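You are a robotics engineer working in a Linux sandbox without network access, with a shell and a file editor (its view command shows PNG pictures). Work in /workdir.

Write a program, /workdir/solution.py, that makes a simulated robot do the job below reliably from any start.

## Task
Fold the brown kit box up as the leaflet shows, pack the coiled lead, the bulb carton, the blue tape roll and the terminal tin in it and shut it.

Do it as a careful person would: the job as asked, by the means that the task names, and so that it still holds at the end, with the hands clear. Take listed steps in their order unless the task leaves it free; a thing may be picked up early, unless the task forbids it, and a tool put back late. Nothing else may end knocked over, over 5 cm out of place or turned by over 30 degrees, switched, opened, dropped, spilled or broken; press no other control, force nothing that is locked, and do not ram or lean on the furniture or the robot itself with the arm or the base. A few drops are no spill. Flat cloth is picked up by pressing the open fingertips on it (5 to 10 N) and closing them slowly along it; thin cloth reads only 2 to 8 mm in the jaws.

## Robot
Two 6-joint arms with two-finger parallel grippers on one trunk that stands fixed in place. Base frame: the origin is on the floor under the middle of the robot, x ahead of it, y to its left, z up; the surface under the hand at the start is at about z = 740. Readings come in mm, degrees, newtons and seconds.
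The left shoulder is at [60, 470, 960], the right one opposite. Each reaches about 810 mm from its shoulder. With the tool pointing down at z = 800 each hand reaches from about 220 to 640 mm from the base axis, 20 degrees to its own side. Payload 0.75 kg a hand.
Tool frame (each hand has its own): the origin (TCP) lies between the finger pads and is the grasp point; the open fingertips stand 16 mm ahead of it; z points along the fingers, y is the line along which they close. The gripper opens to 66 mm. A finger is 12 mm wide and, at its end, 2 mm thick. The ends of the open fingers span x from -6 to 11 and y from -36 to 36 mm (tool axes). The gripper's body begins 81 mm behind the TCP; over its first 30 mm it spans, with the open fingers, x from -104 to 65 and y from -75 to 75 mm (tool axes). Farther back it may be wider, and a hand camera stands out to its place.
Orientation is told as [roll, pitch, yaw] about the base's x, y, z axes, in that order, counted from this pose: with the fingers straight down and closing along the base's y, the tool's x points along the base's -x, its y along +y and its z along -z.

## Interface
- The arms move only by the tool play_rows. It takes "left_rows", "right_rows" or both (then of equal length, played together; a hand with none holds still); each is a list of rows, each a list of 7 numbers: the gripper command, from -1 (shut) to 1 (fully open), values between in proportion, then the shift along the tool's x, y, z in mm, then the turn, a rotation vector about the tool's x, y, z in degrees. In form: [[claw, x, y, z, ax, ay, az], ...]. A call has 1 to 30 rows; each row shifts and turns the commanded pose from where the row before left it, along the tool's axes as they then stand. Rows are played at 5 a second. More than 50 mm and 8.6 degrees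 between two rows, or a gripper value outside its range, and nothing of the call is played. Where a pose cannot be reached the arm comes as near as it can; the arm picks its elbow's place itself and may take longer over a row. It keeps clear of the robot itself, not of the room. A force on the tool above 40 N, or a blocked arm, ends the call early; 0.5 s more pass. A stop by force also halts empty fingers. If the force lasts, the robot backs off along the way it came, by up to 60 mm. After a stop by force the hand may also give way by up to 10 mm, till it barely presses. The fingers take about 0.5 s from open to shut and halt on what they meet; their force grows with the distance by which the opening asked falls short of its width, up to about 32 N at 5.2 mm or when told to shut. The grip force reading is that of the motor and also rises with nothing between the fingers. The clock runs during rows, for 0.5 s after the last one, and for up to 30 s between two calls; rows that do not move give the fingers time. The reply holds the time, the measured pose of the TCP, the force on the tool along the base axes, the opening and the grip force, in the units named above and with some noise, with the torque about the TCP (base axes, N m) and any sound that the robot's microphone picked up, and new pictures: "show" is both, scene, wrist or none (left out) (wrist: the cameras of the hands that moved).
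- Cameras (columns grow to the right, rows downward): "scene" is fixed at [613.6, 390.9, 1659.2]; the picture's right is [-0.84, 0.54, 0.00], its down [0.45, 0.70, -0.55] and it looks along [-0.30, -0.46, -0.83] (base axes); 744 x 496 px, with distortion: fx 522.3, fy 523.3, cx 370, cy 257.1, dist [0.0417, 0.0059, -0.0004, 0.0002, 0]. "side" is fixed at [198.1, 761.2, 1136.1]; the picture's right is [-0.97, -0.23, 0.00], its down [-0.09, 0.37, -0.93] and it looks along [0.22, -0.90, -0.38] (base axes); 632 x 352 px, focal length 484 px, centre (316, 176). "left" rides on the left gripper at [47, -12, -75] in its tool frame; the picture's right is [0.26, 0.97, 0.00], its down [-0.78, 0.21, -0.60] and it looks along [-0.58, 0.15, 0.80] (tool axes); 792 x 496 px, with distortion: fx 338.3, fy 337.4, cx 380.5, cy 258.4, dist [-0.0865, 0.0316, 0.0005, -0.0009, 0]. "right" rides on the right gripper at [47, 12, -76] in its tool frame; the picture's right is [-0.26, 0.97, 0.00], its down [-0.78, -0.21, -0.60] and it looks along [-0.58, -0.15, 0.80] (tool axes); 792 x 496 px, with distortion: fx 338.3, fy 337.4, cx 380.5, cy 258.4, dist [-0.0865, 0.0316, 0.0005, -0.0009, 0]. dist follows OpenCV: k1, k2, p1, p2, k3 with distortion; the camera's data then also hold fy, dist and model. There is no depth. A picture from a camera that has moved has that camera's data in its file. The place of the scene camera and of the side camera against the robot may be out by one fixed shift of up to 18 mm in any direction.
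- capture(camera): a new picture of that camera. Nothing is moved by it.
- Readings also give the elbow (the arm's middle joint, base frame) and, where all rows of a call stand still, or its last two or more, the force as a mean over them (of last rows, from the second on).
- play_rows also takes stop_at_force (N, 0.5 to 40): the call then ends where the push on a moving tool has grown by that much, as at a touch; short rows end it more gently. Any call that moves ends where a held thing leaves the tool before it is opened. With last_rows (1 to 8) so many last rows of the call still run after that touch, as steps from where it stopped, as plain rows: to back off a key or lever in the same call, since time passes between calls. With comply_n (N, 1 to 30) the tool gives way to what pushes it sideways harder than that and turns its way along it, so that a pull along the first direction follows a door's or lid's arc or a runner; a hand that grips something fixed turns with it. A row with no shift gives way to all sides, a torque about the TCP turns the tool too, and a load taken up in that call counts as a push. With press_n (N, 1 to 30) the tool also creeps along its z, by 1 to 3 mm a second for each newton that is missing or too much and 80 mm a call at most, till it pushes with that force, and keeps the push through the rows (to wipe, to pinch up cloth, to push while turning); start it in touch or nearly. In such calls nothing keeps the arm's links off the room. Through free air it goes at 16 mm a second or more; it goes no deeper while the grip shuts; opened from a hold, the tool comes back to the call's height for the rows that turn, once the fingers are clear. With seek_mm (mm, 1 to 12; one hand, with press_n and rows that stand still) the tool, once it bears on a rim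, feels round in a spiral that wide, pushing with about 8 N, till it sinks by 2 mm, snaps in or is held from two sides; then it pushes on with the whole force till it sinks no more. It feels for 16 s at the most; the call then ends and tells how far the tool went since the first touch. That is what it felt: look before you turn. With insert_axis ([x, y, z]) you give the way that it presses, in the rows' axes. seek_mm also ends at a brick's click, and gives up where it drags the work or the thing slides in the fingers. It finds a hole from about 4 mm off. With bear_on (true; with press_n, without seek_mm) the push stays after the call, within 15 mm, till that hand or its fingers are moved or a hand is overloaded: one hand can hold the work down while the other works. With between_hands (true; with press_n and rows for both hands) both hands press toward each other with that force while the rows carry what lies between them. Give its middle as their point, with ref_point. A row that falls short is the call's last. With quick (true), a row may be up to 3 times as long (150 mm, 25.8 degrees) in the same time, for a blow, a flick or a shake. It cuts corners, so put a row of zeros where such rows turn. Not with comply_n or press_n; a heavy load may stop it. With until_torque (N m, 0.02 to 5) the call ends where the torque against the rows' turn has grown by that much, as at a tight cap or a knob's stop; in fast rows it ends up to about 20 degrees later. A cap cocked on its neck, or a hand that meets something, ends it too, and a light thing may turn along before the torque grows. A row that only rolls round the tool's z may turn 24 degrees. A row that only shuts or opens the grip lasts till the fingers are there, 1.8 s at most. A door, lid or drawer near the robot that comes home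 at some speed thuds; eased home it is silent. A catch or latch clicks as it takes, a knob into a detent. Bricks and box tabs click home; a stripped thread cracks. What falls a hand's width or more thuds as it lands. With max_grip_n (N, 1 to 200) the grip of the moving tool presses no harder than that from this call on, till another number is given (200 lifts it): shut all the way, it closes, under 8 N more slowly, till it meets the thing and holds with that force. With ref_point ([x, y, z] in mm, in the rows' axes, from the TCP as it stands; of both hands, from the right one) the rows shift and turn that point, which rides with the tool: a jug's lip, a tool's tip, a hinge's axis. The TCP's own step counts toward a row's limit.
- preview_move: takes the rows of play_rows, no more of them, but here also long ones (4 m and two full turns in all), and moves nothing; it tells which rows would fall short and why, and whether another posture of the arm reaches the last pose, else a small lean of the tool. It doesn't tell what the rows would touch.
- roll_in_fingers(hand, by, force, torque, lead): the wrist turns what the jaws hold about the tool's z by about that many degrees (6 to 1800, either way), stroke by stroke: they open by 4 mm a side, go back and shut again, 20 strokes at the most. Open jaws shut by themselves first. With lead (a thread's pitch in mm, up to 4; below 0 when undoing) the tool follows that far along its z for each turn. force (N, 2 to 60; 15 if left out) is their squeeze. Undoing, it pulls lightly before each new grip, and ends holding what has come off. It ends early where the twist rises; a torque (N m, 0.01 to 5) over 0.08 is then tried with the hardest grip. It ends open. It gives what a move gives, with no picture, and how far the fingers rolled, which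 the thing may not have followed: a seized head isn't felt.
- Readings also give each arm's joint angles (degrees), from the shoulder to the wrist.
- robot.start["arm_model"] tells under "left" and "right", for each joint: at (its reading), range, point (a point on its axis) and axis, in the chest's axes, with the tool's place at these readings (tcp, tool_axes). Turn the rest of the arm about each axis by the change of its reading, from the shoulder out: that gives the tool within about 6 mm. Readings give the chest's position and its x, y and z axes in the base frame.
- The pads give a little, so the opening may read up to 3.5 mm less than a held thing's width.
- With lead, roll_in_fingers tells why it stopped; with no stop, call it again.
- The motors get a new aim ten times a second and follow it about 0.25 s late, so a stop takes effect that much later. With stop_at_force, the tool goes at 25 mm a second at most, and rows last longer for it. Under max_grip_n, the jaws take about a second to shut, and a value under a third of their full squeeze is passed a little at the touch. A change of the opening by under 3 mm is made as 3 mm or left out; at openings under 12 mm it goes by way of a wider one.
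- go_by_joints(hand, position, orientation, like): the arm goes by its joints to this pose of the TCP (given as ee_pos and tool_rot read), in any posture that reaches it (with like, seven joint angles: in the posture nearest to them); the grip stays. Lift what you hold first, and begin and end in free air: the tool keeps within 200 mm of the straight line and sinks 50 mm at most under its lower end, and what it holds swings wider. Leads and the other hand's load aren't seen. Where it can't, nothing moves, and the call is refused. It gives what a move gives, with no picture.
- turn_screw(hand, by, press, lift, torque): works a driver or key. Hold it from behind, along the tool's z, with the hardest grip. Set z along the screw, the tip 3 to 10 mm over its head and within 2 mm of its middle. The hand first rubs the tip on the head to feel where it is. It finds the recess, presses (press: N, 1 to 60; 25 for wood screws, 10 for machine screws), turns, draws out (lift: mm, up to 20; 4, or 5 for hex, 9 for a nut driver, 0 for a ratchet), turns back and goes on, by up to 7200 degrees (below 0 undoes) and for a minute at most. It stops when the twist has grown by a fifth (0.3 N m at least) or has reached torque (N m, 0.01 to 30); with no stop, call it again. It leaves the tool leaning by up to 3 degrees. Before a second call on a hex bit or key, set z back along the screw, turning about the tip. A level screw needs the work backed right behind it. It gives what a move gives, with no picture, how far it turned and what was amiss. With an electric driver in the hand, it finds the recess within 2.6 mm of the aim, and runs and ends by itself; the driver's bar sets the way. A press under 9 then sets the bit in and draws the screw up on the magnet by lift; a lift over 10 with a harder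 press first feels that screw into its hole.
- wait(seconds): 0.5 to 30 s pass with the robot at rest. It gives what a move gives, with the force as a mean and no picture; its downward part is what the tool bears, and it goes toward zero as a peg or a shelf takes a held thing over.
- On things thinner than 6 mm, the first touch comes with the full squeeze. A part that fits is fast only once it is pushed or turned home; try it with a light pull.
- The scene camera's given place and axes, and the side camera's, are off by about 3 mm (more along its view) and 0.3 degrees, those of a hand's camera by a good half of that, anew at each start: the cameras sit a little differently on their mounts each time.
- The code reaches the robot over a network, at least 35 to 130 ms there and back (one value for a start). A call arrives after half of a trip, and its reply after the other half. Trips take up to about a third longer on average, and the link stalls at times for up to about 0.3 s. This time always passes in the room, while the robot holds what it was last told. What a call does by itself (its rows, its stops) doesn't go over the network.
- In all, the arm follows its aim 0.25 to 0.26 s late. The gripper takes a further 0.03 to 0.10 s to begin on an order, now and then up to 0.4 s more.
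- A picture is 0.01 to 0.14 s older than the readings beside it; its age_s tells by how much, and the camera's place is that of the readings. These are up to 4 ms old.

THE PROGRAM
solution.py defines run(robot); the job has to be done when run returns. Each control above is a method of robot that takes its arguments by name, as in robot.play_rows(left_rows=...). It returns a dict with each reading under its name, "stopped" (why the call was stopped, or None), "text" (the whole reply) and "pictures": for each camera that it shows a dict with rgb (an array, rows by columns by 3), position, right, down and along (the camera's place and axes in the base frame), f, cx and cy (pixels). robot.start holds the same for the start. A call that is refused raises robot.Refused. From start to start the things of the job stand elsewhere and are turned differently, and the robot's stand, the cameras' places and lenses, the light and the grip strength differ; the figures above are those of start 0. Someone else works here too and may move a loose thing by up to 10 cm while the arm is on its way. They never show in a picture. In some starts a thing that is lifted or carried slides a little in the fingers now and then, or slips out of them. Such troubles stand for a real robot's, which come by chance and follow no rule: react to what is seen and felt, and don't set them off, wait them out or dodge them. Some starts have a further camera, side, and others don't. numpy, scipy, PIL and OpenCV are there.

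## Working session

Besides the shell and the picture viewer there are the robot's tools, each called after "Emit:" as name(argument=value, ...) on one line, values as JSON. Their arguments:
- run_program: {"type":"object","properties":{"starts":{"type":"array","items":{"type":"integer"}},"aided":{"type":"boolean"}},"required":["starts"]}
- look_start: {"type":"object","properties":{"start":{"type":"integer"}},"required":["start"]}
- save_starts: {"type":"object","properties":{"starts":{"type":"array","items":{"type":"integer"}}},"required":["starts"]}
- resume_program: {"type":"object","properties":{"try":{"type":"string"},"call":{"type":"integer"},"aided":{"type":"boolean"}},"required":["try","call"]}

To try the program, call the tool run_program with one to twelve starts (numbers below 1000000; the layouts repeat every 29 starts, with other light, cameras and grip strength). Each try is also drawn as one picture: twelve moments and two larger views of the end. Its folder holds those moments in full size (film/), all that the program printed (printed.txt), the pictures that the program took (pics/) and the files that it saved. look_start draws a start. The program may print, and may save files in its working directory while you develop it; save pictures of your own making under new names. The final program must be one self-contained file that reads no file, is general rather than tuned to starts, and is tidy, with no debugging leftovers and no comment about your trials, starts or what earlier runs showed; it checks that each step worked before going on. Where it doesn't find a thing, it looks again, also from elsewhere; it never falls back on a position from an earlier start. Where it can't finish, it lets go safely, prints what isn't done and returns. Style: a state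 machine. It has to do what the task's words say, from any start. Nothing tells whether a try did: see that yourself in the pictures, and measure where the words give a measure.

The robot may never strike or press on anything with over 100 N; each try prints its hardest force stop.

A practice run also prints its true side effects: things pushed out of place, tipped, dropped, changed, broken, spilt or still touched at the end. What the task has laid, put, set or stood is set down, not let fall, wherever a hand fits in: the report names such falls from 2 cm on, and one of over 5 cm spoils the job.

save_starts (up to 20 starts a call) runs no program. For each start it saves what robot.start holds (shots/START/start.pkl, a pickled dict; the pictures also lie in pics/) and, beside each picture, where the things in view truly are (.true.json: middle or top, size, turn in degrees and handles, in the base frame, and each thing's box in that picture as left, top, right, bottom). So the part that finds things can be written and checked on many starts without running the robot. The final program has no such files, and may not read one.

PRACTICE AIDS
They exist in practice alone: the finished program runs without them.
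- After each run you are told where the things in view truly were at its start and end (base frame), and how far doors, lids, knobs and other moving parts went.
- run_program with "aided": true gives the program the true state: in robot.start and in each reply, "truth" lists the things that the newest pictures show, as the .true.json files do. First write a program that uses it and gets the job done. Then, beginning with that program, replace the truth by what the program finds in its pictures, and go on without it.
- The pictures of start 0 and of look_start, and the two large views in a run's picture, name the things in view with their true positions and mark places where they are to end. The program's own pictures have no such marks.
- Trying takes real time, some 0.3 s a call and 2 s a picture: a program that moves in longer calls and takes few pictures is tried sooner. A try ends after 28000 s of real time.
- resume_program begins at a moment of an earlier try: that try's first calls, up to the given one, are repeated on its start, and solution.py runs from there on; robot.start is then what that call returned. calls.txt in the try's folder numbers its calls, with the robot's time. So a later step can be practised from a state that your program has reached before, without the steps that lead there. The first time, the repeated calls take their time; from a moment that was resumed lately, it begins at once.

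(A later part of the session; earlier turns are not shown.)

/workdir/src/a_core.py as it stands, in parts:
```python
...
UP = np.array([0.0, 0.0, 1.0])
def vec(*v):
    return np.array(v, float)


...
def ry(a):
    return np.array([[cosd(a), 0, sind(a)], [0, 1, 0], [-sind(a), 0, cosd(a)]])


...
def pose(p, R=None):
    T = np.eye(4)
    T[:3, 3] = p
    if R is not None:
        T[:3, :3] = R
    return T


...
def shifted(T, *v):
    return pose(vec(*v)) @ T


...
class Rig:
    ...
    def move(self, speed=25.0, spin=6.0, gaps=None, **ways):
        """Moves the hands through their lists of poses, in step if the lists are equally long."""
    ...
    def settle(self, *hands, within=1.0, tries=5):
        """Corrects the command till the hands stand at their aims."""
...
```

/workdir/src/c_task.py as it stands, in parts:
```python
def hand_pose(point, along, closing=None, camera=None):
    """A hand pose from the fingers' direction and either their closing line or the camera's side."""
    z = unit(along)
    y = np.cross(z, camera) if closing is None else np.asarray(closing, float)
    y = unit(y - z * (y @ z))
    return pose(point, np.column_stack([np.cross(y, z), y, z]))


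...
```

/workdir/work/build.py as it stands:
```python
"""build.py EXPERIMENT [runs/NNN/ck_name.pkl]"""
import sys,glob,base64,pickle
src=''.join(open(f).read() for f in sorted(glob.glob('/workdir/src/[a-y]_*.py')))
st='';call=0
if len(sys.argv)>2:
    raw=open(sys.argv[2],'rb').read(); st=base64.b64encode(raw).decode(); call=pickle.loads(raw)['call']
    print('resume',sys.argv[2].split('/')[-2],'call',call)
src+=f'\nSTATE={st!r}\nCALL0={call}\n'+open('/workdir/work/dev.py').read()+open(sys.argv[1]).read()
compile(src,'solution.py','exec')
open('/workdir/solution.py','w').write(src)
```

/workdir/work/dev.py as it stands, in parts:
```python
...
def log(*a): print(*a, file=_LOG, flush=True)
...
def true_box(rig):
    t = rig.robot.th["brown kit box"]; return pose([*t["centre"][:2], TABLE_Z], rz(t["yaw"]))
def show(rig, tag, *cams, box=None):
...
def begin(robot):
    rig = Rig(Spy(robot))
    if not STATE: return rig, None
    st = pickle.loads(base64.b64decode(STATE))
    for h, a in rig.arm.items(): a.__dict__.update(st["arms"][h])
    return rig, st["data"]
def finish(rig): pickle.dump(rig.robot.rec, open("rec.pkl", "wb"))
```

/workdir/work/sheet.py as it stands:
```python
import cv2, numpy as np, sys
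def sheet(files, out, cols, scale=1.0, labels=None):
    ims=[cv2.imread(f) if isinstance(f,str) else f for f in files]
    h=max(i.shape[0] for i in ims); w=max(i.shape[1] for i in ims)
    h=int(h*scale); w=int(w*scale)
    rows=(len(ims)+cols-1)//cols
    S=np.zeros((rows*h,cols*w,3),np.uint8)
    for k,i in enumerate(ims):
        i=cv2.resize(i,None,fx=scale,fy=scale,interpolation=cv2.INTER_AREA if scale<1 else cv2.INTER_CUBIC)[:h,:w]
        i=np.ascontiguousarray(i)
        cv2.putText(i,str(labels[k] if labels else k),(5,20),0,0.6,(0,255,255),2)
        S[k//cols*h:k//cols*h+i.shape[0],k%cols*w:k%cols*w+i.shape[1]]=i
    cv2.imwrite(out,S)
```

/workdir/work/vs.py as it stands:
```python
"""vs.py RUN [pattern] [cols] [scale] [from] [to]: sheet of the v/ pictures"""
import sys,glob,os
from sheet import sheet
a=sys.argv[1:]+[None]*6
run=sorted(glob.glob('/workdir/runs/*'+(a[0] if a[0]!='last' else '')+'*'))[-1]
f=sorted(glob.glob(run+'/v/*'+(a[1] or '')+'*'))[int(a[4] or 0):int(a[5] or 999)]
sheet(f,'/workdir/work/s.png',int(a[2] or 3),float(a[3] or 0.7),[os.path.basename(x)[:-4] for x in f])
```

```bash
cd /workdir; cat src/a_core.py src/b_vision.py src/c_task.py
```

```text
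import math

import cv2
import numpy as np
from scipy.ndimage import map_coordinates
from scipy.spatial.transform import Rotation

# ---------------------------------------------------------------- geometry (mm, degrees)

inv = np.linalg.inv
norm = np.linalg.norm
UP = np.array([0.0, 0.0, 1.0])


def vec(*v):
    return np.array(v, float)


def unit(v):
    return np.asarray(v, float) / norm(v)


def cosd(a):
    return math.cos(math.radians(a))


def sind(a):
    return math.sin(math.radians(a))


def atand(y, x):
    return math.degrees(math.atan2(y, x))


def wrap(a):
    return (a + 180.0) % 360.0 - 180.0


def rx(a):
    return np.array([[1, 0, 0], [0, cosd(a), -sind(a)], [0, sind(a), cosd(a)]])


def ry(a):
    return np.array([[cosd(a), 0, sind(a)], [0, 1, 0], [-sind(a), 0, cosd(a)]])


def rz(a):
    return np.array([[cosd(a), -sind(a), 0], [sind(a), cosd(a), 0], [0, 0, 1]])


def turn(v):
    return cv2.Rodrigues(np.radians(np.asarray(v, float)))[0]


def turn_of(R):
    return Rotation.from_matrix(R).as_rotvec(degrees=True)


def pose(p, R=None):
    T = np.eye(4)
    T[:3, 3] = p
    if R is not None:
        T[:3, :3] = R
    return T


def apply(T, points):
    return np.asarray(points, float) @ T[:3, :3].T + T[:3, 3]


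def shifted(T, *v):
    return pose(vec(*v)) @ T


def blend(A, B, s):
    return pose(A[:3, 3] + s * (B[:3, 3] - A[:3, 3]), A[:3, :3] @ turn(s * turn_of(A[:3, :3].T @ B[:3, :3])))


def robust_fit(residuals, x, spread, scale, rounds=5):
    """Gauss-Newton with Cauchy weights; spread is the prior's deviation of each unknown from 0."""
    x = np.array(x, float)
    prior = 1.0 / np.asarray(spread, float) ** 2
    for k in range(rounds):
        r = residuals(x)
        J = np.stack([(residuals(x + d) - r) * 1e3 for d in np.eye(len(x)) * 1e-3], 1)
        w = 1.0 / (1.0 + (r / (scale * max(1, 3 - k))) ** 2)
        H = J.T @ (J * w[:, None]) + np.diag(prior)
        x -= np.linalg.solve(H, J.T @ (w * r) + prior * x)
    return x, residuals(x), np.sqrt(np.diag(inv(H)))


# ---------------------------------------------------------------- the arms

HANDS = ("left", "right")
SIGN = {"left": -1.0, "right": 1.0}
JOINT_MIN = vec(-175, -104, 2, -175, -105, -175)
JOINT_MAX = vec(175, 70, 178, 175, 126, 175)
UPPER_ARM, FOREARM, WRIST_TO_TCP = vec(60, 0, 300), 300.0, 199.7
TIP = pose([4, 0, 16])  # the middle between the finger ends; all hand poses below are of this point
OPEN = 66.0


def shoulder(hand):
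    return vec(60, -470 * SIGN[hand], 960)


def forward(hand, q):
    s = SIGN[hand]
    base = rz(s * q[0])
    fore = base @ ry(q[1] + q[2])
    R = fore @ rz(s * q[3]) @ ry(q[4]) @ rz(s * q[5])
    wrist = shoulder(hand) + base @ ry(q[1]) @ UPPER_ARM + fore[:, 2] * FOREARM
    return pose(wrist + R[:, 2] * WRIST_TO_TCP, R) @ TIP


def inverse(hand, T):
    """Joint angles for a hand pose, and their margin to the nearest limit."""
    s, upper, lean = SIGN[hand], norm(UPPER_ARM), atand(UPPER_ARM[0], UPPER_ARM[2])
    d = apply(T, -TIP[:3, 3] - UP * WRIST_TO_TCP) - shoulder(hand)
    yaw, reach = atand(d[1], d[0]), norm(d)
    bend = math.degrees(math.acos(np.clip((reach ** 2 - upper ** 2 - FOREARM ** 2) / (2 * upper * FOREARM), -1, 1)))
    lift = atand(norm(d[:2]), d[2]) - atand(FOREARM * sind(bend), upper + FOREARM * cosd(bend)) - lean
    M = (rz(yaw) @ ry(lift + bend + lean)).T @ T[:3, :3]
    q = vec(s * yaw, lift, bend + lean, s * atand(M[1, 2], M[0, 2]),
            atand(norm(M[:2, 2]), M[2, 2]), s * atand(M[2, 1], -M[2, 0]))
    return q, min((q - JOINT_MIN).min(), (JOINT_MAX - q).min(), (upper + FOREARM - reach) / 2, q[4] - 3)


def read_pose(reply, hand):
    R = Rotation.from_euler("xyz", reply[hand + "_tool_rot"], degrees=True).as_matrix() @ np.diag([-1.0, 1.0, -1.0])
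    return pose(reply[hand + "_ee_pos"], R) @ TIP


class Trouble(Exception):
    """A step didn't go as planned."""


class Arm:
    """One arm: its calibration, its aim, and the command that makes up for the joints' friction."""

    FRICTION = vec(0.05, 0.75, 0.6, 0.2, 0.3, 0.2)  # degrees of lag in each joint
    STIFFNESS = vec(1.3, 5.5, 4.0, 0.4, 0.9, 0.3)  # N m a degree

    def __init__(self, hand, reply):
        self.hand = hand
        self.offset = np.zeros(6)  # true joint angles less their readings
        self.mount = np.eye(4)  # true camera pose in the frame of the given one
        self.lag = vec(0, 0.5, 0, 0, 0.15, 0)  # readings less the command, friction aside
        self.slack = np.zeros(6)  # which way each joint last moved, from -1 to 1
        self.push = np.zeros(3)  # the force that the hand is to exert at its aim, in N
        self.gap = min(OPEN, reply[hand + "_gripper_width"])
        self.note(reply)
        self.restart(self.reading)

    def note(self, reply):
        self.reading = read_pose(reply, self.hand)
        self.q = inverse(self.hand, self.reading)[0]
        self.width = reply[self.hand + "_gripper_width"]

    def restart(self, sent):
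        self.sent, self.aim, self.q_aim = sent, self.at, self.q.copy()

    @property
    def at(self):
        return forward(self.hand, self.q + self.offset)

    def row(self, aim, gap, nudge=None):
        q, margin = inverse(self.hand, aim)
        if margin < 0.3:
            raise Trouble(f"the {self.hand} hand can't reach {np.round(aim[:3, 3])}")
        q -= self.offset
        self.slack = np.clip(self.slack + (q - self.q_aim if nudge is None else nudge) / 0.15, -1, 1)
        lead = self.FRICTION * self.slack - self.lag
        if self.push.any():
            levers = np.array([forward(self.hand, q + d)[:3, 3] for d in np.eye(6) * 0.01]) - forward(self.hand, q)[:3, 3]
            lead += levers @ self.push * 5.73 / self.STIFFNESS
        sent = forward(self.hand, np.clip(q + lead, JOINT_MIN + 0.2, JOINT_MAX - 0.2))
        step = TIP @ inv(self.sent) @ sent @ inv(TIP)
        self.sent, self.aim, self.q_aim, self.gap = sent, aim, q, gap
        return [2 * gap / OPEN - 1, *step[:3, 3].tolist(), *turn_of(step[:3, :3]).tolist()]


class Rig:
    """Both arms, moved by true hand poses."""

    def __init__(self, robot):
        self.robot, self.reply = robot, robot.start
        self.arm = {h: Arm(h, robot.start) for h in HANDS}
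        self.sounds = []

    def note(self, reply):
        self.reply = reply
        for arm in self.arm.values():
            arm.note(reply)
        return reply

    def send(self, rows, **options):
        reply = self.note(self.robot.play_rows(**{h + "_rows": r for h, r in rows.items()}, **options))
        if reply["stopped"]:
            for h in rows:
                self.arm[h].restart(self.arm[h].reading)
            raise Trouble(reply["stopped"])
        return reply

    def move(self, speed=25.0, spin=6.0, gaps=None, **ways):
        """Moves the hands through their lists of poses, in step if the lists are equally long."""
        ways = {h: [self.arm[h].aim] + (w if isinstance(w, list) else [w]) for h, w in ways.items()}
        legs = max(len(w) for w in ways.values()) - 1
        for w in ways.values():
            w += [w[-1]] * (legs + 1 - len(w))
        rows = {h: [] for h in ways}
        for k in range(legs):
            n = max(max(norm(w[k + 1][:3, 3] - w[k][:3, 3]) / speed,
                        norm(turn_of(w[k][:3, :3].T @ w[k + 1][:3, :3])) / spin) for w in ways.values())
            n = max(1, math.ceil(n - 1e-6))
            for h, w in ways.items():
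                gap = (gaps or {}).get(h, self.arm[h].gap)
                rows[h] += [self.arm[h].row(blend(w[k], w[k + 1], (i + 1) / n), gap) for i in range(n)]
        for i in range(0, len(next(iter(rows.values()))), 30):
            self.send({h: r[i:i + 30] for h, r in rows.items()})

    def grip(self, hand, gap, rows=3, **options):
        self.arm[hand].gap = gap
        return self.send({hand: [[2 * gap / OPEN - 1] + [0.0] * 6] * rows}, **options)

    def miss(self, hand):
        return self.arm[hand].at[:3, 3] - self.arm[hand].aim[:3, 3]

    def settle(self, *hands, within=1.0, tries=5):
        """Corrects the command till the hands stand at their aims."""
        for _ in range(tries):
            rows = {}
            for h in hands:
                arm = self.arm[h]
                if norm(self.miss(h)) > within:
                    short = arm.q_aim - arm.q
                    short[abs(short) < vec(0.03, 0.04, 0.05, 0.1, 0.1, 0.3)] = 0
                    arm.lag -= 0.6 * np.clip(short, -2, 2)
                    rows[h] = [arm.row(arm.aim, arm.gap, short), [2 * arm.gap / OPEN - 1] + [0.0] * 6]
            if not rows:
                break
            self.send(rows)

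    def picture(self, camera):
        shot = self.robot.capture(camera=camera)["pictures"][camera]
        return View(camera, shot, self.arm.get(camera))


# ---------------------------------------------------------------- pictures

TABLE_Z = 740.0
CARD = 1.5


class View:
    """One picture with its camera."""

    def __init__(self, name, shot, arm=None):
        self.name, self.rgb = name, np.asarray(shot["rgb"])
        self.smooth = cv2.GaussianBlur(self.rgb.astype(np.float32), (0, 0), 0.8)
        self.focal = vec(shot["f"], shot.get("fy", shot["f"]))
        self.centre = vec(shot["cx"], shot["cy"])
        self.dist = np.array(shot.get("dist", [0.0] * 5), float)
        u, _, v = np.linalg.svd(np.column_stack([shot["right"], shot["down"], shot["along"]]))
        self.pose = self.given = pose(shot["position"], u @ v)
        if arm:
            self.on_hand = pose(CAMERA_PLACE[name], (inv(arm.reading) @ self.given)[:3, :3])
            self.q = inverse(name, self.given @ inv(self.on_hand))[0]
            self.pose = forward(name, self.q + arm.offset) @ self.on_hand @ arm.mount

    def project(self, points, camera=None):
        camera = self.pose if camera is None else camera
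        X = (np.asarray(points, float) - camera[:3, 3]) @ camera[:3, :3]
        depth = np.maximum(X[..., 2], 1e-3)
        x, y = np.clip(X[..., 0] / depth, -3, 3), np.clip(X[..., 1] / depth, -3, 3)
        k1, k2, p1, p2 = self.dist[:4]
        r = np.minimum(x * x + y * y, 2.5)
        k = 1 + k1 * r + k2 * r * r
        return np.stack([x * k + 2 * p1 * x * y + p2 * (r + 2 * x * x),
                         y * k + p1 * (r + 2 * y * y) + 2 * p2 * x * y], -1) * self.focal + self.centre

    def colours(self, uv):
        return np.stack([map_coordinates(self.smooth[..., k], [uv[..., 1], uv[..., 0]], order=1) for k in range(3)], -1)


HALF_OUTLINE = [(0, -193.3), (30, -193.3), (32, -195.8), (62, -195.8), (64, -193.3), (80.5, -193.3), (83.3, -143.1),
                (88.5, -141.3), (126.5, -141.3), (136.3, -122), (136.3, -83), (137.8, -82), (137.8, 82), (136.3, 83),
                (136.3, 122), (126.5, 142), (88.5, 142), (82.5, 144), (92, 146.5), (101, 153), (114.9, 171), (126.4, 193.3),
                (126.4, 277.3), (82.2, 294.6), (77.2, 300.8), (65.5, 344.5), (0, 344.5)]


def outline_samples():
    points, normals = [], []
    for a, b in zip(np.array(HALF_OUTLINE[:-1]), np.array(HALF_OUTLINE[1:])):
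        if norm(b - a) > 14:
            t = unit(b - a)
            for d in np.linspace(3, norm(b - a) - 3, int(norm(b - a) / 6)):
                for side in (1, -1):
                    points.append([side * (a[0] + d * t[0]), a[1] + d * t[1], CARD])
                    normals.append([side * t[1], -t[0], 0])
    return np.array(points), np.array(normals)


OUTLINE, OUTWARD = outline_samples()


def find_outline(view, camera, reach):
    """Where the flat blank's outline really is, for a camera pose in the blank's frame."""
    uv = view.project(OUTLINE, camera)
    along = view.project(OUTLINE + np.cross(UP, OUTWARD), camera) - uv
    across = along[:, ::-1] * [1, -1] / (norm(along, axis=1)[:, None] + 1e-9)
    across *= np.sign((across * (view.project(OUTLINE + OUTWARD, camera) - uv)).sum(1))[:, None]
    steps = np.arange(-reach - 3, reach + 3.01, 0.5)
    colour = view.colours(uv[:, None] + across[:, None] * steps[:, None])
    brown, light = colour[..., 0] - colour[..., 2], colour.mean(-1)
    tint = brown / (light + 1)
    fall = (brown[:, :-4] - brown[:, 4:])[:, 4:-4]
    fall[(light[:, :-12] < 50) | (light[:, 12:] < 50) | (tint[:, :-12] - tint[:, 12:] < 0.17)] = 0
    k, i = np.clip(fall.argmax(1), 1, fall.shape[1] - 2), np.arange(len(uv))
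    a, b, c = fall[i, k - 1], fall[i, k], fall[i, k + 1]
    found = (b > 9) & (b >= a) & (b >= c) & (a > 0) & (c > 0)
    offset = steps[k + 6] + 0.25 * (a - c) / (a - 2 * b + c - 1e-9)
    return OUTLINE[found], (uv + across * offset[:, None])[found], across[found]


def nudge(x):
    return pose(x[:3], turn(x[3:6]))


def lock_on(view, camera, reaches=(50, 30, 15, 8, 4)):
    """Fits a camera's pose in the blank's frame to the blank's outline."""
    x = np.zeros(6)
    for reach in reaches:
        points, uv, across = find_outline(view, camera @ nudge(x), reach)
        x, r, _ = robust_fit(lambda x: ((view.project(points, camera @ nudge(x)) - uv) * across).sum(1),
                             x, [20] * 3 + [4] * 3, max(0.6, reach / 6))
    good = abs(r) < 1.5
    return points[good], uv[good], across[good]


def calibrate(rig, views, box):
    """Fits the joints' offsets, the cameras' mounts and the blank's pose to pictures of the flat blank."""
    edges = [lock_on(v, inv(box) @ v.pose) for v in views]
    shifts = {h: np.median([mount_from_fingers(v)[0] for v in views if v.name == h], 0) for h in HANDS}

    def unpack(x):
        parts = {h: (x[12 * k:12 * k + 6], pose(shifts[h]) @ nudge(x[12 * k + 6:12 * k + 12])) for k, h in enumerate(HANDS)}
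        return parts, box @ pose([x[24], x[25], 0], rz(x[26]))

    def residuals(x):
        parts, blank = unpack(x)
        out = []
        for v, (points, uv, across) in zip(views, edges):
            offset, mount = parts[v.name]
            camera = inv(blank) @ forward(v.name, v.q + offset) @ v.on_hand @ mount
            out.append(((v.project(points, camera) - uv) * across).sum(1) / 3)
        return np.concatenate(out)

    x, r, _ = robust_fit(residuals, np.zeros(27), ([1.5] * 6 + [0.4] * 3 + [0.2] * 3) * 2 + [20, 20, 3], 0.5, 7)
    parts, box = unpack(x)
    for h in HANDS:
        arm = rig.arm[h]
        arm.offset, arm.mount = parts[h]
        arm.aim = forward(h, arm.q_aim + arm.offset)
    return box, 3 * np.median(abs(r)), [len(e[0]) for e in edges]



CAMERA_PLACE = {"left": vec(43.2, -12.3, -90.8), "right": vec(43.2, 12.3, -90.8)}
# The silhouette of an open finger: for each edge its ends and its outward direction (y to be signed by finger).
FINGER_EDGES = [((-4.6, 32.5, -2), (-18.3, 36.2, -40), (-1, 0, 0)),
                ((-3.7, 32.5, -0.8), (3.7, 32.5, -0.8), (0, -1, 1)),
                ((5.7, 35.4, -3), (12.6, 47.7, -35), (1, 0, 0))]


def finger_edges(view, camera, reach, model=FINGER_EDGES):
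    points, outward = [], []
    for a, b, out in model:
        for side in (1, -1):
            for s in np.linspace(0, 1, 8):
                flip = vec(1, side, 1)
                points.append((vec(*a) + s * (vec(*b) - a)) * flip)
                outward.append((unit(vec(*b) - a) * flip, vec(*out) * flip))
    points, outward = np.array(points), np.array(outward)
    uv = view.project(points, camera)
    along = view.project(points + outward[:, 0], camera) - uv
    across = along[:, ::-1] * [1, -1] / norm(along, axis=1)[:, None]
    across *= np.sign((across * (view.project(points + outward[:, 1], camera) - uv)).sum(1))[:, None]
    steps = np.arange(-reach, reach + 0.01, 0.5)
    light = view.colours(uv[:, None] + across[:, None] * steps[:, None]).max(-1)
    rise = (light[:, 4:] - light[:, :-4]) * (light[:, :-4] < 70)
    k = rise.argmax(1)
    found = rise.max(1) > 15
    return points[found], (uv + across * steps[k + 2][:, None])[found], across[found], found


def mount_from_fingers(view):
    """The shift of a hand camera on its mount, from where it sees its open fingers."""
    x = np.zeros(3)
    for reach in (25, 12, 5):
        points, uv, across, _ = finger_edges(view, view.on_hand @ pose(x), reach)
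        x, r, _ = robust_fit(lambda x: ((view.project(points, view.on_hand @ pose(x)) - uv) * across).sum(1),
                             x, [3] * 3, reach / 5)
    return x, r


def hand_pose(point, along, closing=None, camera=None):
    """A hand pose from the fingers' direction and either their closing line or the camera's side."""
    z = unit(along)
    y = np.cross(z, camera) if closing is None else np.asarray(closing, float)
    y = unit(y - z * (y @ z))
    return pose(point, np.column_stack([np.cross(y, z), y, z]))


def toward(heading, dip):
    return vec(cosd(heading) * cosd(dip), sind(heading) * cosd(dip), -sind(dip))


def park(hand):
    return hand_pose([330, -400 * SIGN[hand], 980], -UP, camera=[-1, 0, 0])


def survey_poses(hand, target):
    s = SIGN[hand]
    heading = atand(*(target - shoulder(hand))[1::-1])
    for out, side, roll, distance in ((10, 25, 70, 270), (35, 15, -20, 230), (5, 0, -50, 300), (-5, -25, -110, 250),
                                      (25, -25, 20, 240)):
        R = rz(heading) @ ry(-out) @ rx(s * side) @ rz(s * roll) @ np.diag([-1.0, 1.0, -1.0])
        T = pose(target - R @ (unit([-0.35, 0, 0.93]) * distance + CAMERA_PLACE[hand]), R)
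        while inverse(hand, T)[1] < 5 or apply(T, [-125, 0, -130])[0] > 650:
            T = shifted(T, *(-5 * toward(heading, 0)))
        yield T


def survey(rig, box):
    views = []
    for hand, other in (HANDS, HANDS[::-1]):
        rig.move(**{other: park(other)})
        for T in survey_poses(hand, apply(box, [0, 40, 0])):
            rig.move(**{hand: T})
            rig.grip(hand, OPEN)
            views.append(rig.picture(hand))
    return calibrate(rig, views, box)
```

Emit:
resume_program(try="005_start5", call=33, aided=true)

```text
start 5: the program ran to its end; ended at 153 s after 47 calls; force stops 0; side effects: kit box is still touched; picture: runs/006_start5/film.png
truly, at the start (base frame, mm): brown kit box middle [413.0, 9.0, 741.0], turned 179.0 degrees; coiled lead middle [277.0, 240.0, 750.0], turned 178.0 degrees; brown kit box inside top [413.0, 8.0, 742.0], turned 179.0 degrees; bulb carton middle [526.0, 295.0, 754.0], turned -119.0 degrees; blue tape roll middle [604.0, 184.0, 749.0], turned 116.0 degrees; terminal tin middle [328.0, -432.0, 750.0], turned 172.0 degrees; brown kit box right back ear middle [299.0, -101.0, 741.0], turned to 0.0 degrees (shut 90.0, open 0.0); brown kit box back wall middle [411.0, -103.0, 741.0], turned to -0.0 degrees (shut 90.0, open 0.0); brown kit box inner wall middle [416.0, 179.0, 741.0], turned to -0.0 degrees (shut 90.0, open 0.0); brown kit box right side middle [300.0, 11.0, 741.0], turned to -0.0 degrees (shut 90.0, open 0.0); brown kit box right lid wing middle [306.0, -212.0, 741.0], turned to 0.0 degrees (shut 90.0, open 0.0); brown kit box wall top middle [415.0, 150.0, 741.0], turned to -0.0 degrees (shut 90.0, open 0.0); brown kit box lid middle [409.0, -210.0, 741.0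], turned to 0.0 degrees (shut 90.0, open 0.0); brown kit box front wall middle [415.0, 121.0, 741.0], turned to -0.0 degrees (shut 90.0, open 0.0); brown kit box left front ear middle [527.0, 119.0, 741.0], turned to -0.0 degrees (shut 90.0, open 0.0); brown kit box left back ear middle [524.0, -104.0, 741.0], turned to 0.0 degrees (shut 90.0, open 0.0)
truly, at the end (base frame, mm): brown kit box middle [417.0, 12.0, 741.0], turned 179.0 degrees; coiled lead middle [277.0, 240.0, 750.0], turned 178.0 degrees; brown kit box inside top [417.0, 11.0, 742.0], turned 179.0 degrees; bulb carton middle [526.0, 295.0, 754.0], turned -119.0 degrees; blue tape roll middle [604.0, 184.0, 749.0], turned 116.0 degrees; terminal tin middle [328.0, -432.0, 750.0], turned 172.0 degrees; brown kit box back wall middle [414.0, -100.0, 741.0], turned to 0.1 degrees (shut 90.0, open 0.0); brown kit box right side middle [304.0, 15.0, 741.0], turned to 0.1 degrees (shut 90.0, open 0.0); brown kit box right front ear middle [307.0, 127.0, 741.0], turned to -0.0 degrees (shut 90.0, open 0.0); brown kit box right back ear middle [302.0, -96.0, 741.0], turned to 0.1 degrees (shut 90.0, open 0.0); brown kit box front wall middle [420.0, 124.0, 741.0], turned to 0.1 degrees (shut 90.0, open 0.0); brown kit box left back ear middle [526.0, -102.0, 741.0], turned to 0.1 degrees (shut 90.0, open 0.0); brown kit box wall top middle [420.0, 153.0, 741.0], turned to -0.0 degrees (shut 90.0, open 0.0); brown kit box lid middle [411.0, -207.0, 741.0], turned to -0.1 degrees (shut 90.0, open 0.0); brown kit box left side middle [529.0, 9.0, 741.0], turned to 0.0 degrees (shut 90.0, open 0.0); brown kit box inner wall middle [421.0, 182.0, 741.0], turned to -0.0 degrees (shut 90.0, open 0.0)
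truly, parts that move: brown kit box right back ear turns from 90 (shut) to 0 (open) degrees: 0 at the start, 0 to 0.1 on the way, 0.1 at the end; brown kit box back wall turns from 90 (shut) to 0 (open) degrees: -0 at the start, -0 to 0.1 on the way, 0.1 at the end; brown kit box inner wall turns from 90 (shut) to 0 (open) degrees: -0 at the start, -0 to -0 on the way, -0 at the end; brown kit box right side turns from 90 (shut) to 0 (open) degrees: -0 at the start, -0 to 0.1 on the way, 0.1 at the end; brown kit box right lid wing turns from 90 (shut) to 0 (open) degrees: 0 at the start, 0 to 0 on the way, 0 at the end; brown kit box wall top turns from 90 (shut) to 0 (open) degrees: -0 at the start, -0 to -0 on the way, -0 at the end; brown kit box lid turns from 90 (shut) to 0 (open) degrees: 0 at the start, -0.1 to 0 on the way, -0.1 at the end; brown kit box front wall turns from 90 (shut) to 0 (open) degrees: -0 at the start, -0 to 0.2 on the way, 0.1 at the end
```

```bash
cd /workdir; cat $(ls -d runs/*|tail -1)/dev.txt; python3 work/vs.py last
```

```text
[40] touch: box [414.0, 11.0, 741.0] 179.0 tilt 0 | 
       R at [ 6.2 72.4  8.7] miss [-3.8 -2.6  7.2] F [-4.6 -5.5  9.3] w 50.0
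[41] press4: box [415.0, 11.0, 741.0] 179.0 tilt 0 | RS=0 RBE=0 BW=0 LID=-0
       R at [ 5.7 71.9  8.5] miss [-4.3 -3.1  7. ] F [-5.3 -5.2 12.9] w 50.0
[42] press8: box [415.0, 11.0, 741.0] 179.0 tilt 0 | RS=0 LBE=0 RBE=0 BW=0 LID=-0
       R at [ 5.5 71.6  8.3] miss [-4.5 -3.4  6.8] F [-3.9 -5.3 17.6] w 50.0
[47] ready: box [415.0, 12.0, 741.0] 179.0 tilt 0 | RS=0 LBE=0 RBE=0 BW=0 LID=-0
       L at [105.8 -42.3  11.4] miss [-1.2  2.7 -0.2] F [-3.6  8.1  2.4] w 66.0 R at [ 5.3 71.2  8.3] miss [-4.7 -3.8  6.8] F [-5.2 -4.5 14.5] w 50.0
CHECKPOINT ready 47
[48] push: box [416.0, 12.0, 741.0] 179.0 tilt 0 | RS=0 LBE=0 RBE=0 FW=0 BW=0 LID=-0
       L at [103.8 -43.2  12.4] miss [-3.2  1.8  0.8] F [-5.2  4.9  2.6] w 66.0 R at [ 5.3 71.1  8.3] miss [-4.7 -3.9  6.8] F [-3.8 -2.9 15.8] w 49.5
[50] a3: box [416.0, 12.0, 741.0] 179.0 tilt 0 | RS=0 LBE=0 RBE=0 FW=0 BW=0 LID=-0
       L at [ 97.  -47.2  15.5] miss [-9.7 -2.2  1. ] F [ 0.1  0.  -5. ] w 66.0 R at [ 5.  71.2  8.3] miss [-5.  -3.8  6.8] F [-4.4 -3.9 14.2] w 49.8
[52] a6: box [416.0, 12.0, 741.0] 179.0 tilt 0 | RS=0 LBE=0 RBE=0 FW=0 BW=0 LID=-0
       L at [ 94.5 -47.9  18.3] miss [-12.   -2.9   1.1] F [ 1.1 -0.2 -5.5] w 66.0 R at [ 5.  71.2  8.3] miss [-5.  -3.8  6.8] F [-3.7 -3.8 14.8] w 49.8
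[54] a12: box [416.0, 12.0, 741.0] 179.0 tilt 0 | RS=0 LBE=0 RBE=0 FW=0 BW=0 LID=-0
       L at [ 93.5 -46.9  23.8] miss [-12.1  -1.9   1.3] F [ 1.2 -2.2 -6.3] w 66.0 R at [ 4.6 71.2  8.2] miss [-5.4 -3.8  6.7] F [-4.2 -4.  15.5] w 49.8
[56] a20: box [416.0, 12.0, 741.0] 179.0 tilt 0 | RS=0 LBE=0 RBE=0 FW=0 BW=0 LID=-0
       L at [ 93.6 -47.3  30.1] miss [-10.1  -2.3   0.7] F [-0.9  0.6 -6.1] w 66.0 R at [ 4.6 71.1  8.2] miss [-5.4 -3.9  6.7] F [-3.5 -4.1 14.9] w 49.8
[58] a30: box [416.0, 12.0, 741.0] 179.0 tilt 0 | RS=0 LBE=0 RBE=0 FW=0 BW=0 LID=-0
       L at [ 88.8 -47.4  38.1] miss [-11.   -2.4   0.6] F [ 1.4  0.1 -6.1] w 66.0 R at [ 4.6 71.1  8.2] miss [-5.4 -3.9  6.7] F [-3.6 -3.8 15.6] w 49.8
[60] fold60: box [416.0, 12.0, 741.0] 179.0 tilt 0 | RS=0 LBE=0 RBE=0 FW=0 BW=0 LID=-0
       L at [ 72.3 -43.7  41.9] miss [-1.3  1.3  0.3] F [-1.5  2.8 -2.8] w 66.0 R at [ 4.6 71.1  8.2] miss [-5.4 -3.9  6.7] F [-4.  -4.2 15.6] w 49.8
[62] free60: box [416.0, 12.0, 741.0] 179.0 tilt 0 | RS=0 LBE=0 RBE=0 FW=0 BW=0 LID=-0
       L at [ 89.1 -46.5  14.8] miss [-0.8 -1.5 -2.1] F [0.1 0.6 4.1] w 66.0 R at [ 4.5 71.   8.2] miss [-5.5 -4.   6.7] F [-3.2 -3.6 15. ] w 49.8
[64] fold90: box [416.0, 12.0, 741.0] 179.0 tilt 0 | RS=0 LBE=0 RBE=0 FW=0 BW=0 LID=-0
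       L at [ 56.6 -43.7  46.3] miss [ 0.3  1.3 -0.5] F [-4.9  7.6  1.8] w 66.0 R at [ 4.5 71.   8.2] miss [-5.5 -4.   6.7] F [-3.6 -3.8 14.8] w 49.8
[66] free90: box [416.0, 12.0, 741.0] 179.0 tilt 0 | RS=0 LBE=0 RBE=0 FW=0 BW=0 LID=-0
       L at [ 87.9 -45.   15. ] miss [-1.9  0.  -1.9] F [ 0.2 -2.1  2.3] w 66.0 R at [ 4.5 70.9  8.2] miss [-5.5 -4.1  6.7] F [-2.5 -2.2 14.3] w 49.8
[68] fold110: box [417.0, 12.0, 741.0] 179.0 tilt 0 | RS=0 LBE=0 RBE=0 FW=0 BW=0 LID=-0
       L at [ 43.8 -44.4  44.7] miss [-0.4  0.6 -0.3] F [-4.2  9.1  1.4] w 66.0 R at [ 4.4 70.9  8.2] miss [-5.6 -4.1  6.7] F [-2.5 -2.9 14.5] w 49.8
[70] free110: box [417.0, 12.0, 741.0] 179.0 tilt 0 | RS=0 LBE=0 RBE=0 FW=0 BW=0 LID=-0
       L at [ 83.7 -46.7  25. ] miss [-2.4 -1.7 -3.4] F [0.5 0.3 2.6] w 66.0 R at [ 4.4 70.9  8.2] miss [-5.6 -4.1  6.7] F [-2.5 -4.3 14. ] w 49.8
[72] fold130: box [417.0, 12.0, 741.0] 179.0 tilt 0 | RS=0 LBE=0 RBE=0 FW=0 BW=0 LID=-0
       L at [ 32.5 -43.   37.3] miss [-1.   2.  -1.9] F [-3.7  7.5  2.4] w 66.0 R at [ 4.4 70.8  8.2] miss [-5.6 -4.2  6.7] F [-2.  -3.4 14.4] w 49.8
[74] free130: box [417.0, 12.0, 741.0] 179.0 tilt 0 | RS=0 LBE=0 RBE=0 FW=0 BW=0 LID=-0
       L at [ 76.8 -46.6  33.6] miss [-1.7 -1.6 -4.3] F [ 4.  -6.9 -1.7] w 66.0 R at [ 4.4 70.8  8.2] miss [-5.6 -4.2  6.7] F [-2.8 -3.3 14.8] w 49.8
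[76] fold150: box [417.0, 12.0, 741.0] 179.0 tilt 0 | RS=0 LBE=0 RBE=0 FW=0 BW=0 LID=-0
       L at [ 27.  -38.6  30.1] miss [ 1.6  6.4 -0. ] F [-6.4  7.3  1.8] w 66.0 R at [ 4.1 71.   8.1] miss [-5.9 -4.   6.6] F [-1.4 -2.  13.8] w 50.0
[78] free150: box [417.0, 12.0, 741.0] 179.0 tilt 0 | RS=0 LBE=0 RBE=0 FW=0 BW=0 LID=-0
       L at [ 66.5 -46.4  38.8] miss [-1.7 -1.4 -5.5] F [ 4.7 -9.4 -5.1] w 66.0 R at [ 4.2 70.9  8.1] miss [-5.8 -4.1  6.6] F [-1.9 -2.9 13.7] w 49.8
[80] later: box [417.0, 12.0, 741.0] 179.0 tilt 0 | RS=0 LBE=0 RBE=0 FW=0 BW=0 LID=-0
       L at [ 66.5 -46.4  38.8] miss [-1.7 -1.4 -5.5] F [ 4.7 -9.4 -5.1] w 66.0 R at [ 4.2 70.9  8.1] miss [-5.8 -4.1  6.6] F [-1.9 -2.9 13.7] w 49.8
```

View /workdir/work/s.png

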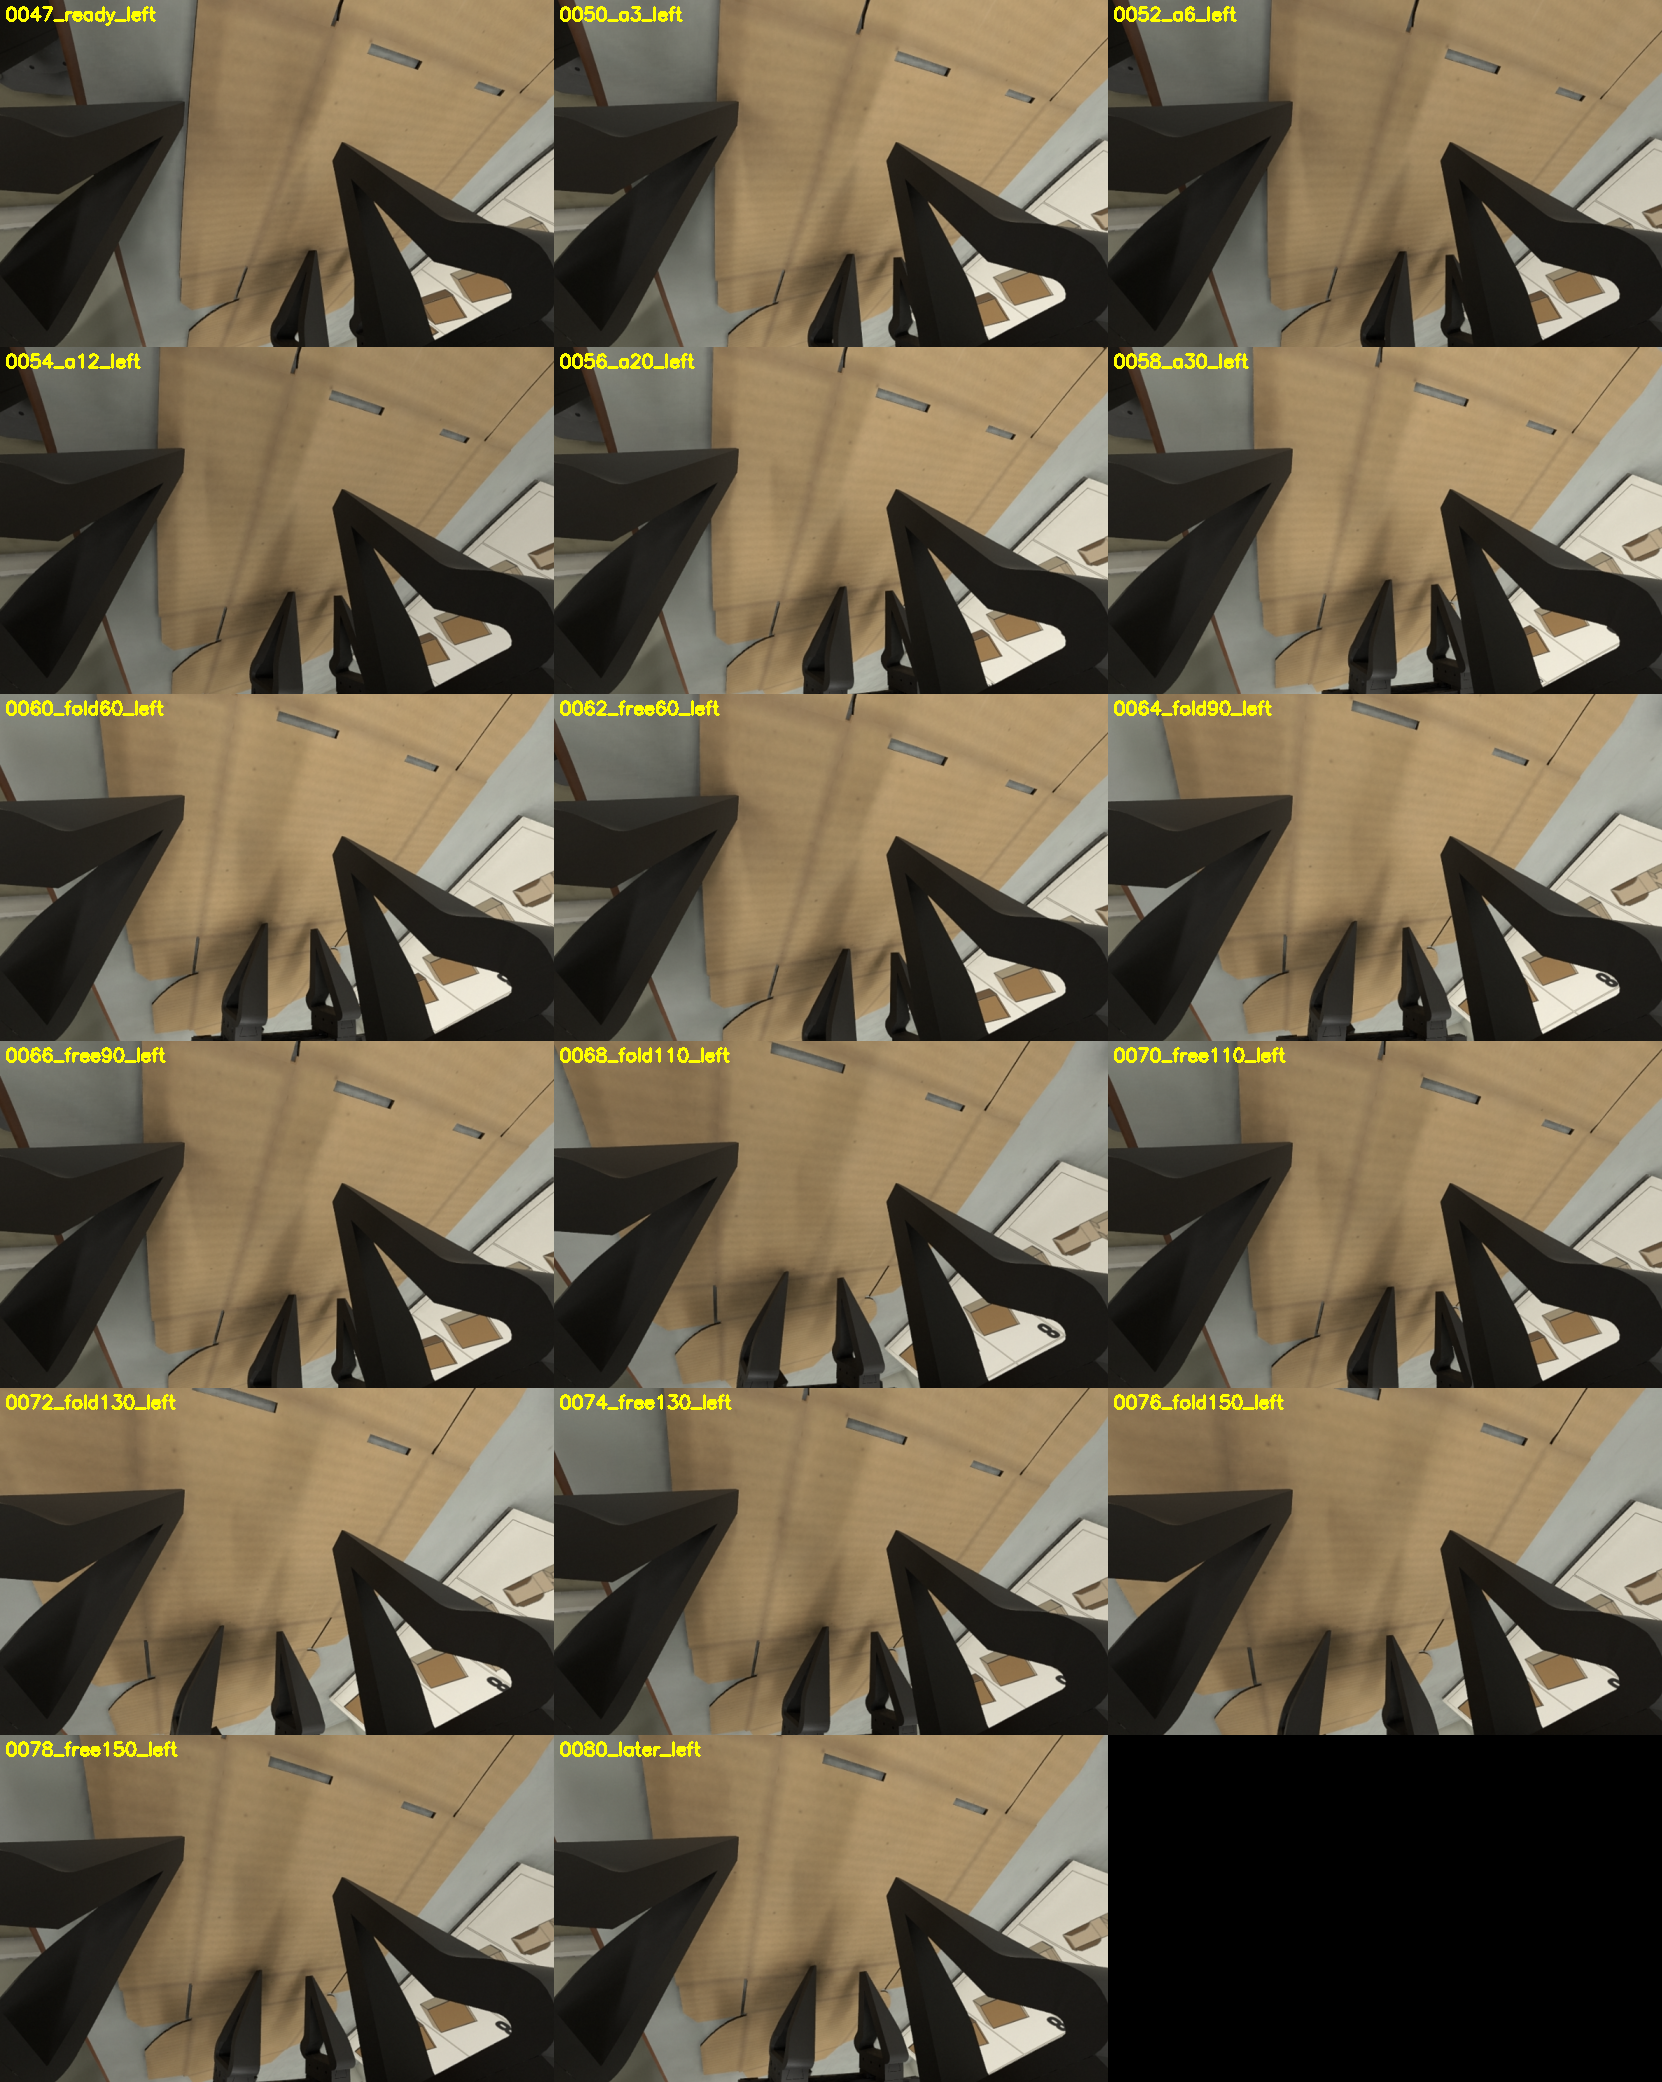

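```bash
cd /workdir; cat work/vs.py; ls runs/006_start5/v runs/006_start5/film; cat runs/006_start5/calls.txt | tail -50 | cut -c1-150
```

```text
"""vs.py RUN [pattern] [cols] [scale] [from] [to]: sheet of the v/ pictures"""
import sys,glob,os
from sheet import sheet
a=sys.argv[1:]+[None]*6
run=sorted(glob.glob('/workdir/runs/*'+(a[0] if a[0]!='last' else '')+'*'))[-1]
f=sorted(glob.glob(run+'/v/*'+(a[1] or '')+'*'))[int(a[4] or 0):int(a[5] or 999)]
sheet(f,'/workdir/work/s.png',int(a[2] or 3),float(a[3] or 0.7),[os.path.basename(x)[:-4] for x in f])
runs/006_start5/film:
00_0s.png
01_14s.png
02_27s.png
03_38s.png
04_50s.png
05_62s.png
06_73s.png
07_85s.png
08_96s.png
09_114s.png
10_132s.png
11_153s.png

runs/006_start5/v:
0047_ready_left.png
0050_a3_left.png
0052_a6_left.png
0054_a12_left.png
0056_a20_left.png
0058_a30_left.png
0060_fold60_left.png
0062_free60_left.png
0064_fold90_left.png
0066_free90_left.png
0068_fold110_left.png
0070_free110_left.png
0072_fold130_left.png
0074_free130_left.png
0076_fold150_left.png
0078_free150_left.png
0080_later_left.png
31 57.6 s play_rows
32 57.7 s capture
33 62.0 s play_rows
34 66.8 s play_rows
35 67.8 s play_rows
36 68.8 s play_rows
37 69.8 s play_rows
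38 70.8 s play_rows
39 71.9 s play_rows
40 72.9 s play_rows
41 73.9 s play_rows
42 74.7 s play_rows
43 79.4 s play_rows
44 80.6 s play_rows
45 81.6 s play_rows
46 83.2 s play_rows
47 83.3 s capture
48 84.3 s play_rows
49 85.3 s play_rows
50 85.5 s capture
51 86.5 s play_rows
52 86.6 s capture
53 87.9 s play_rows
54 88.0 s capture
55 89.5 s play_rows
56 89.6 s capture
57 91.2 s play_rows
58 91.3 s capture
59 93.2 s play_rows
60 93.3 s capture
61 96.4 s play_rows
62 96.5 s capture
63 100.6 s play_rows
64 100.7 s capture
65 104.8 s play_rows
66 104.9 s capture
67 109.8 s play_rows
68 109.9 s capture
69 113.9 s play_rows
70 114.0 s capture
71 118.9 s play_rows
72 119.0 s capture
73 123.1 s play_rows
74 123.2 s capture
75 128.1 s play_rows
76 128.2 s capture
77 132.2 s play_rows
78 132.4 s capture
79 153.2 s wait
80 153.4 s capture
```

```bash
cd /workdir; cat > work/e5.py <<'E'
def run(robot):
    rig, d = begin(robot); box = d["box"]; L, R = rig.arm["left"], rig.arm["right"]
    for k, (grip, tilt, press) in enumerate(((3, 0, 8), (6, 0, 10), (3, -6, 8))):
        box = true_box(rig) if k else box
        def P(a, z=0, x=0):
            # pivot about the inner finger
            return box @ pose([74.5 + x, -20, 1.0 + z], ry(-a)) @ hand_pose([33, 0, 0], -UP, closing=[-1, 0, 0])
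        rig.move(gaps={"left": 66}, left=[P(tilt, 60), P(tilt, 6)]); rig.settle("left", within=0.6)
        rig.move(speed=3, left=P(tilt, 0)); show(rig, "touch", "left", box=box)
        L.push = vec(0, 0, -press); rig.move(left=P(tilt, 0)); show(rig, "press", box=box)
        rig.grip("left", 0, rows=1, max_grip_n=grip); show(rig, "pinch", "left", box=box); log(rig.reply["left_finger_force"])
        if L.width > 50:
            for a in (4, 10, 20):
                rig.move(spin=2, left=P(a)); show(rig, f"a{a}", "left", box=box)
        L.push = vec(0, 0, 0); rig.grip("left", 66); rig.move(left=shifted(L.aim, 0, 0, 40)); show(rig, "free", "left", box=box)
    finish(rig)
E
python3 work/build.py work/e5.py runs/005_start5/ck_cal.pkl
```

```text
resume 005_start5 call 33
```

Emit:
resume_program(try="005_start5", call=33, aided=true)

```text
start 5: the program ran to its end; ended at 130 s after 54 calls; force stops 0; side effects: none; picture: runs/007_start5/film.png
truly, at the start (base frame, mm): brown kit box middle [413.0, 9.0, 741.0], turned 179.0 degrees; coiled lead middle [277.0, 240.0, 750.0], turned 178.0 degrees; brown kit box inside top [413.0, 8.0, 742.0], turned 179.0 degrees; bulb carton middle [526.0, 295.0, 754.0], turned -119.0 degrees; blue tape roll middle [604.0, 184.0, 749.0], turned 116.0 degrees; terminal tin middle [328.0, -432.0, 750.0], turned 172.0 degrees; brown kit box right back ear middle [299.0, -101.0, 741.0], turned to 0.0 degrees (shut 90.0, open 0.0); brown kit box back wall middle [411.0, -103.0, 741.0], turned to -0.0 degrees (shut 90.0, open 0.0); brown kit box inner wall middle [416.0, 179.0, 741.0], turned to -0.0 degrees (shut 90.0, open 0.0); brown kit box right side middle [300.0, 11.0, 741.0], turned to -0.0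 degrees (shut 90.0, open 0.0); brown kit box right lid wing middle [306.0, -212.0, 741.0], turned to 0.0 degrees (shut 90.0, open 0.0); brown kit box wall top middle [415.0, 150.0, 741.0], turned to -0.0 degrees (shut 90.0, open 0.0); brown kit box lid middle [409.0, -210.0, 741.0], turned to 0.0 degrees (shut 90.0, open 0.0); brown kit box front wall middle [415.0, 121.0, 741.0], turned to -0.0 degrees (shut 90.0, open 0.0); brown kit box left front ear middle [527.0, 119.0, 741.0], turned to -0.0 degrees (shut 90.0, open 0.0); brown kit box left back ear middle [524.0, -104.0, 741.0], turned to 0.0 degrees (shut 90.0, open 0.0)
truly, at the end (base frame, mm): brown kit box middle [417.0, 4.0, 741.0], turned -180.0 degrees; coiled lead middle [277.0, 240.0, 750.0], turned 178.0 degrees; brown kit box inside top [417.0, 3.0, 743.0], turned -180.0 degrees; bulb carton middle [526.0, 295.0, 754.0], turned -119.0 degrees; blue tape roll middle [604.0, 184.0, 749.0], turned 116.0 degrees; terminal tin middle [328.0, -432.0, 750.0], turned 172.0 degrees; brown kit box right side middle [304.0, 4.0, 741.0], turned to -0.0 degrees (shut 90.0, open 0.0); brown kit box right front ear middle [304.0, 116.0, 741.0], turned to 0.3 degrees (shut 90.0, open 0.0); brown kit box right back ear middle [304.0, -107.0, 742.0], turned to 0.8 degrees (shut 90.0, open 0.0); brown kit box front wall middle [416.0, 117.0, 741.0], turned to 0.1 degrees (shut 90.0, open 0.0); brown kit box back wall middle [417.0, -108.0, 741.0], turned to -0.0 degrees (shut 90.0, open 0.0); brown kit box wall top middle [416.0, 146.0, 741.0], turned to -0.1 degrees (shut 90.0, open 0.0); brown kit box inner wall middle [416.0, 174.0, 741.0], turned to -0.0 degrees (shut 90.0, open 0.0); brown kit box left side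 middle [529.0, 5.0, 741.0], turned to 0.1 degrees (shut 90.0, open 0.0); brown kit box right lid wing middle [314.0, -219.0, 741.0], turned to 0.1 degrees (shut 90.0, open 0.0); brown kit box left front ear middle [529.0, 117.0, 741.0], turned to 0.2 degrees (shut 90.0, open 0.0)
truly, parts that move: brown kit box right back ear turns from 90 (shut) to 0 (open) degrees: 0 at the start, 0 to 0.8 on the way, 0.8 at the end; brown kit box back wall turns from 90 (shut) to 0 (open) degrees: -0 at the start, -0 to 0.1 on the way, -0 at the end; brown kit box inner wall turns from 90 (shut) to 0 (open) degrees: -0 at the start, -0 to -0 on the way, -0 at the end; brown kit box right side turns from 90 (shut) to 0 (open) degrees: -0 at the start, -0.1 to 0.5 on the way, -0 at the end; brown kit box right lid wing turns from 90 (shut) to 0 (open) degrees: 0 at the start, 0 to 0.1 on the way, 0.1 at the end; brown kit box wall top turns from 90 (shut) to 0 (open) degrees: -0 at the start, -0.1 to -0 on the way, -0.1 at the end; brown kit box lid turns from 90 (shut) to 0 (open) degrees: 0 at the start, 0 to 0 on the way, 0 at the end; brown kit box front wall turns from 90 (shut) to 0 (open) degrees: -0 at the start, -0 to 0.2 on the way, 0.1 at the end
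```

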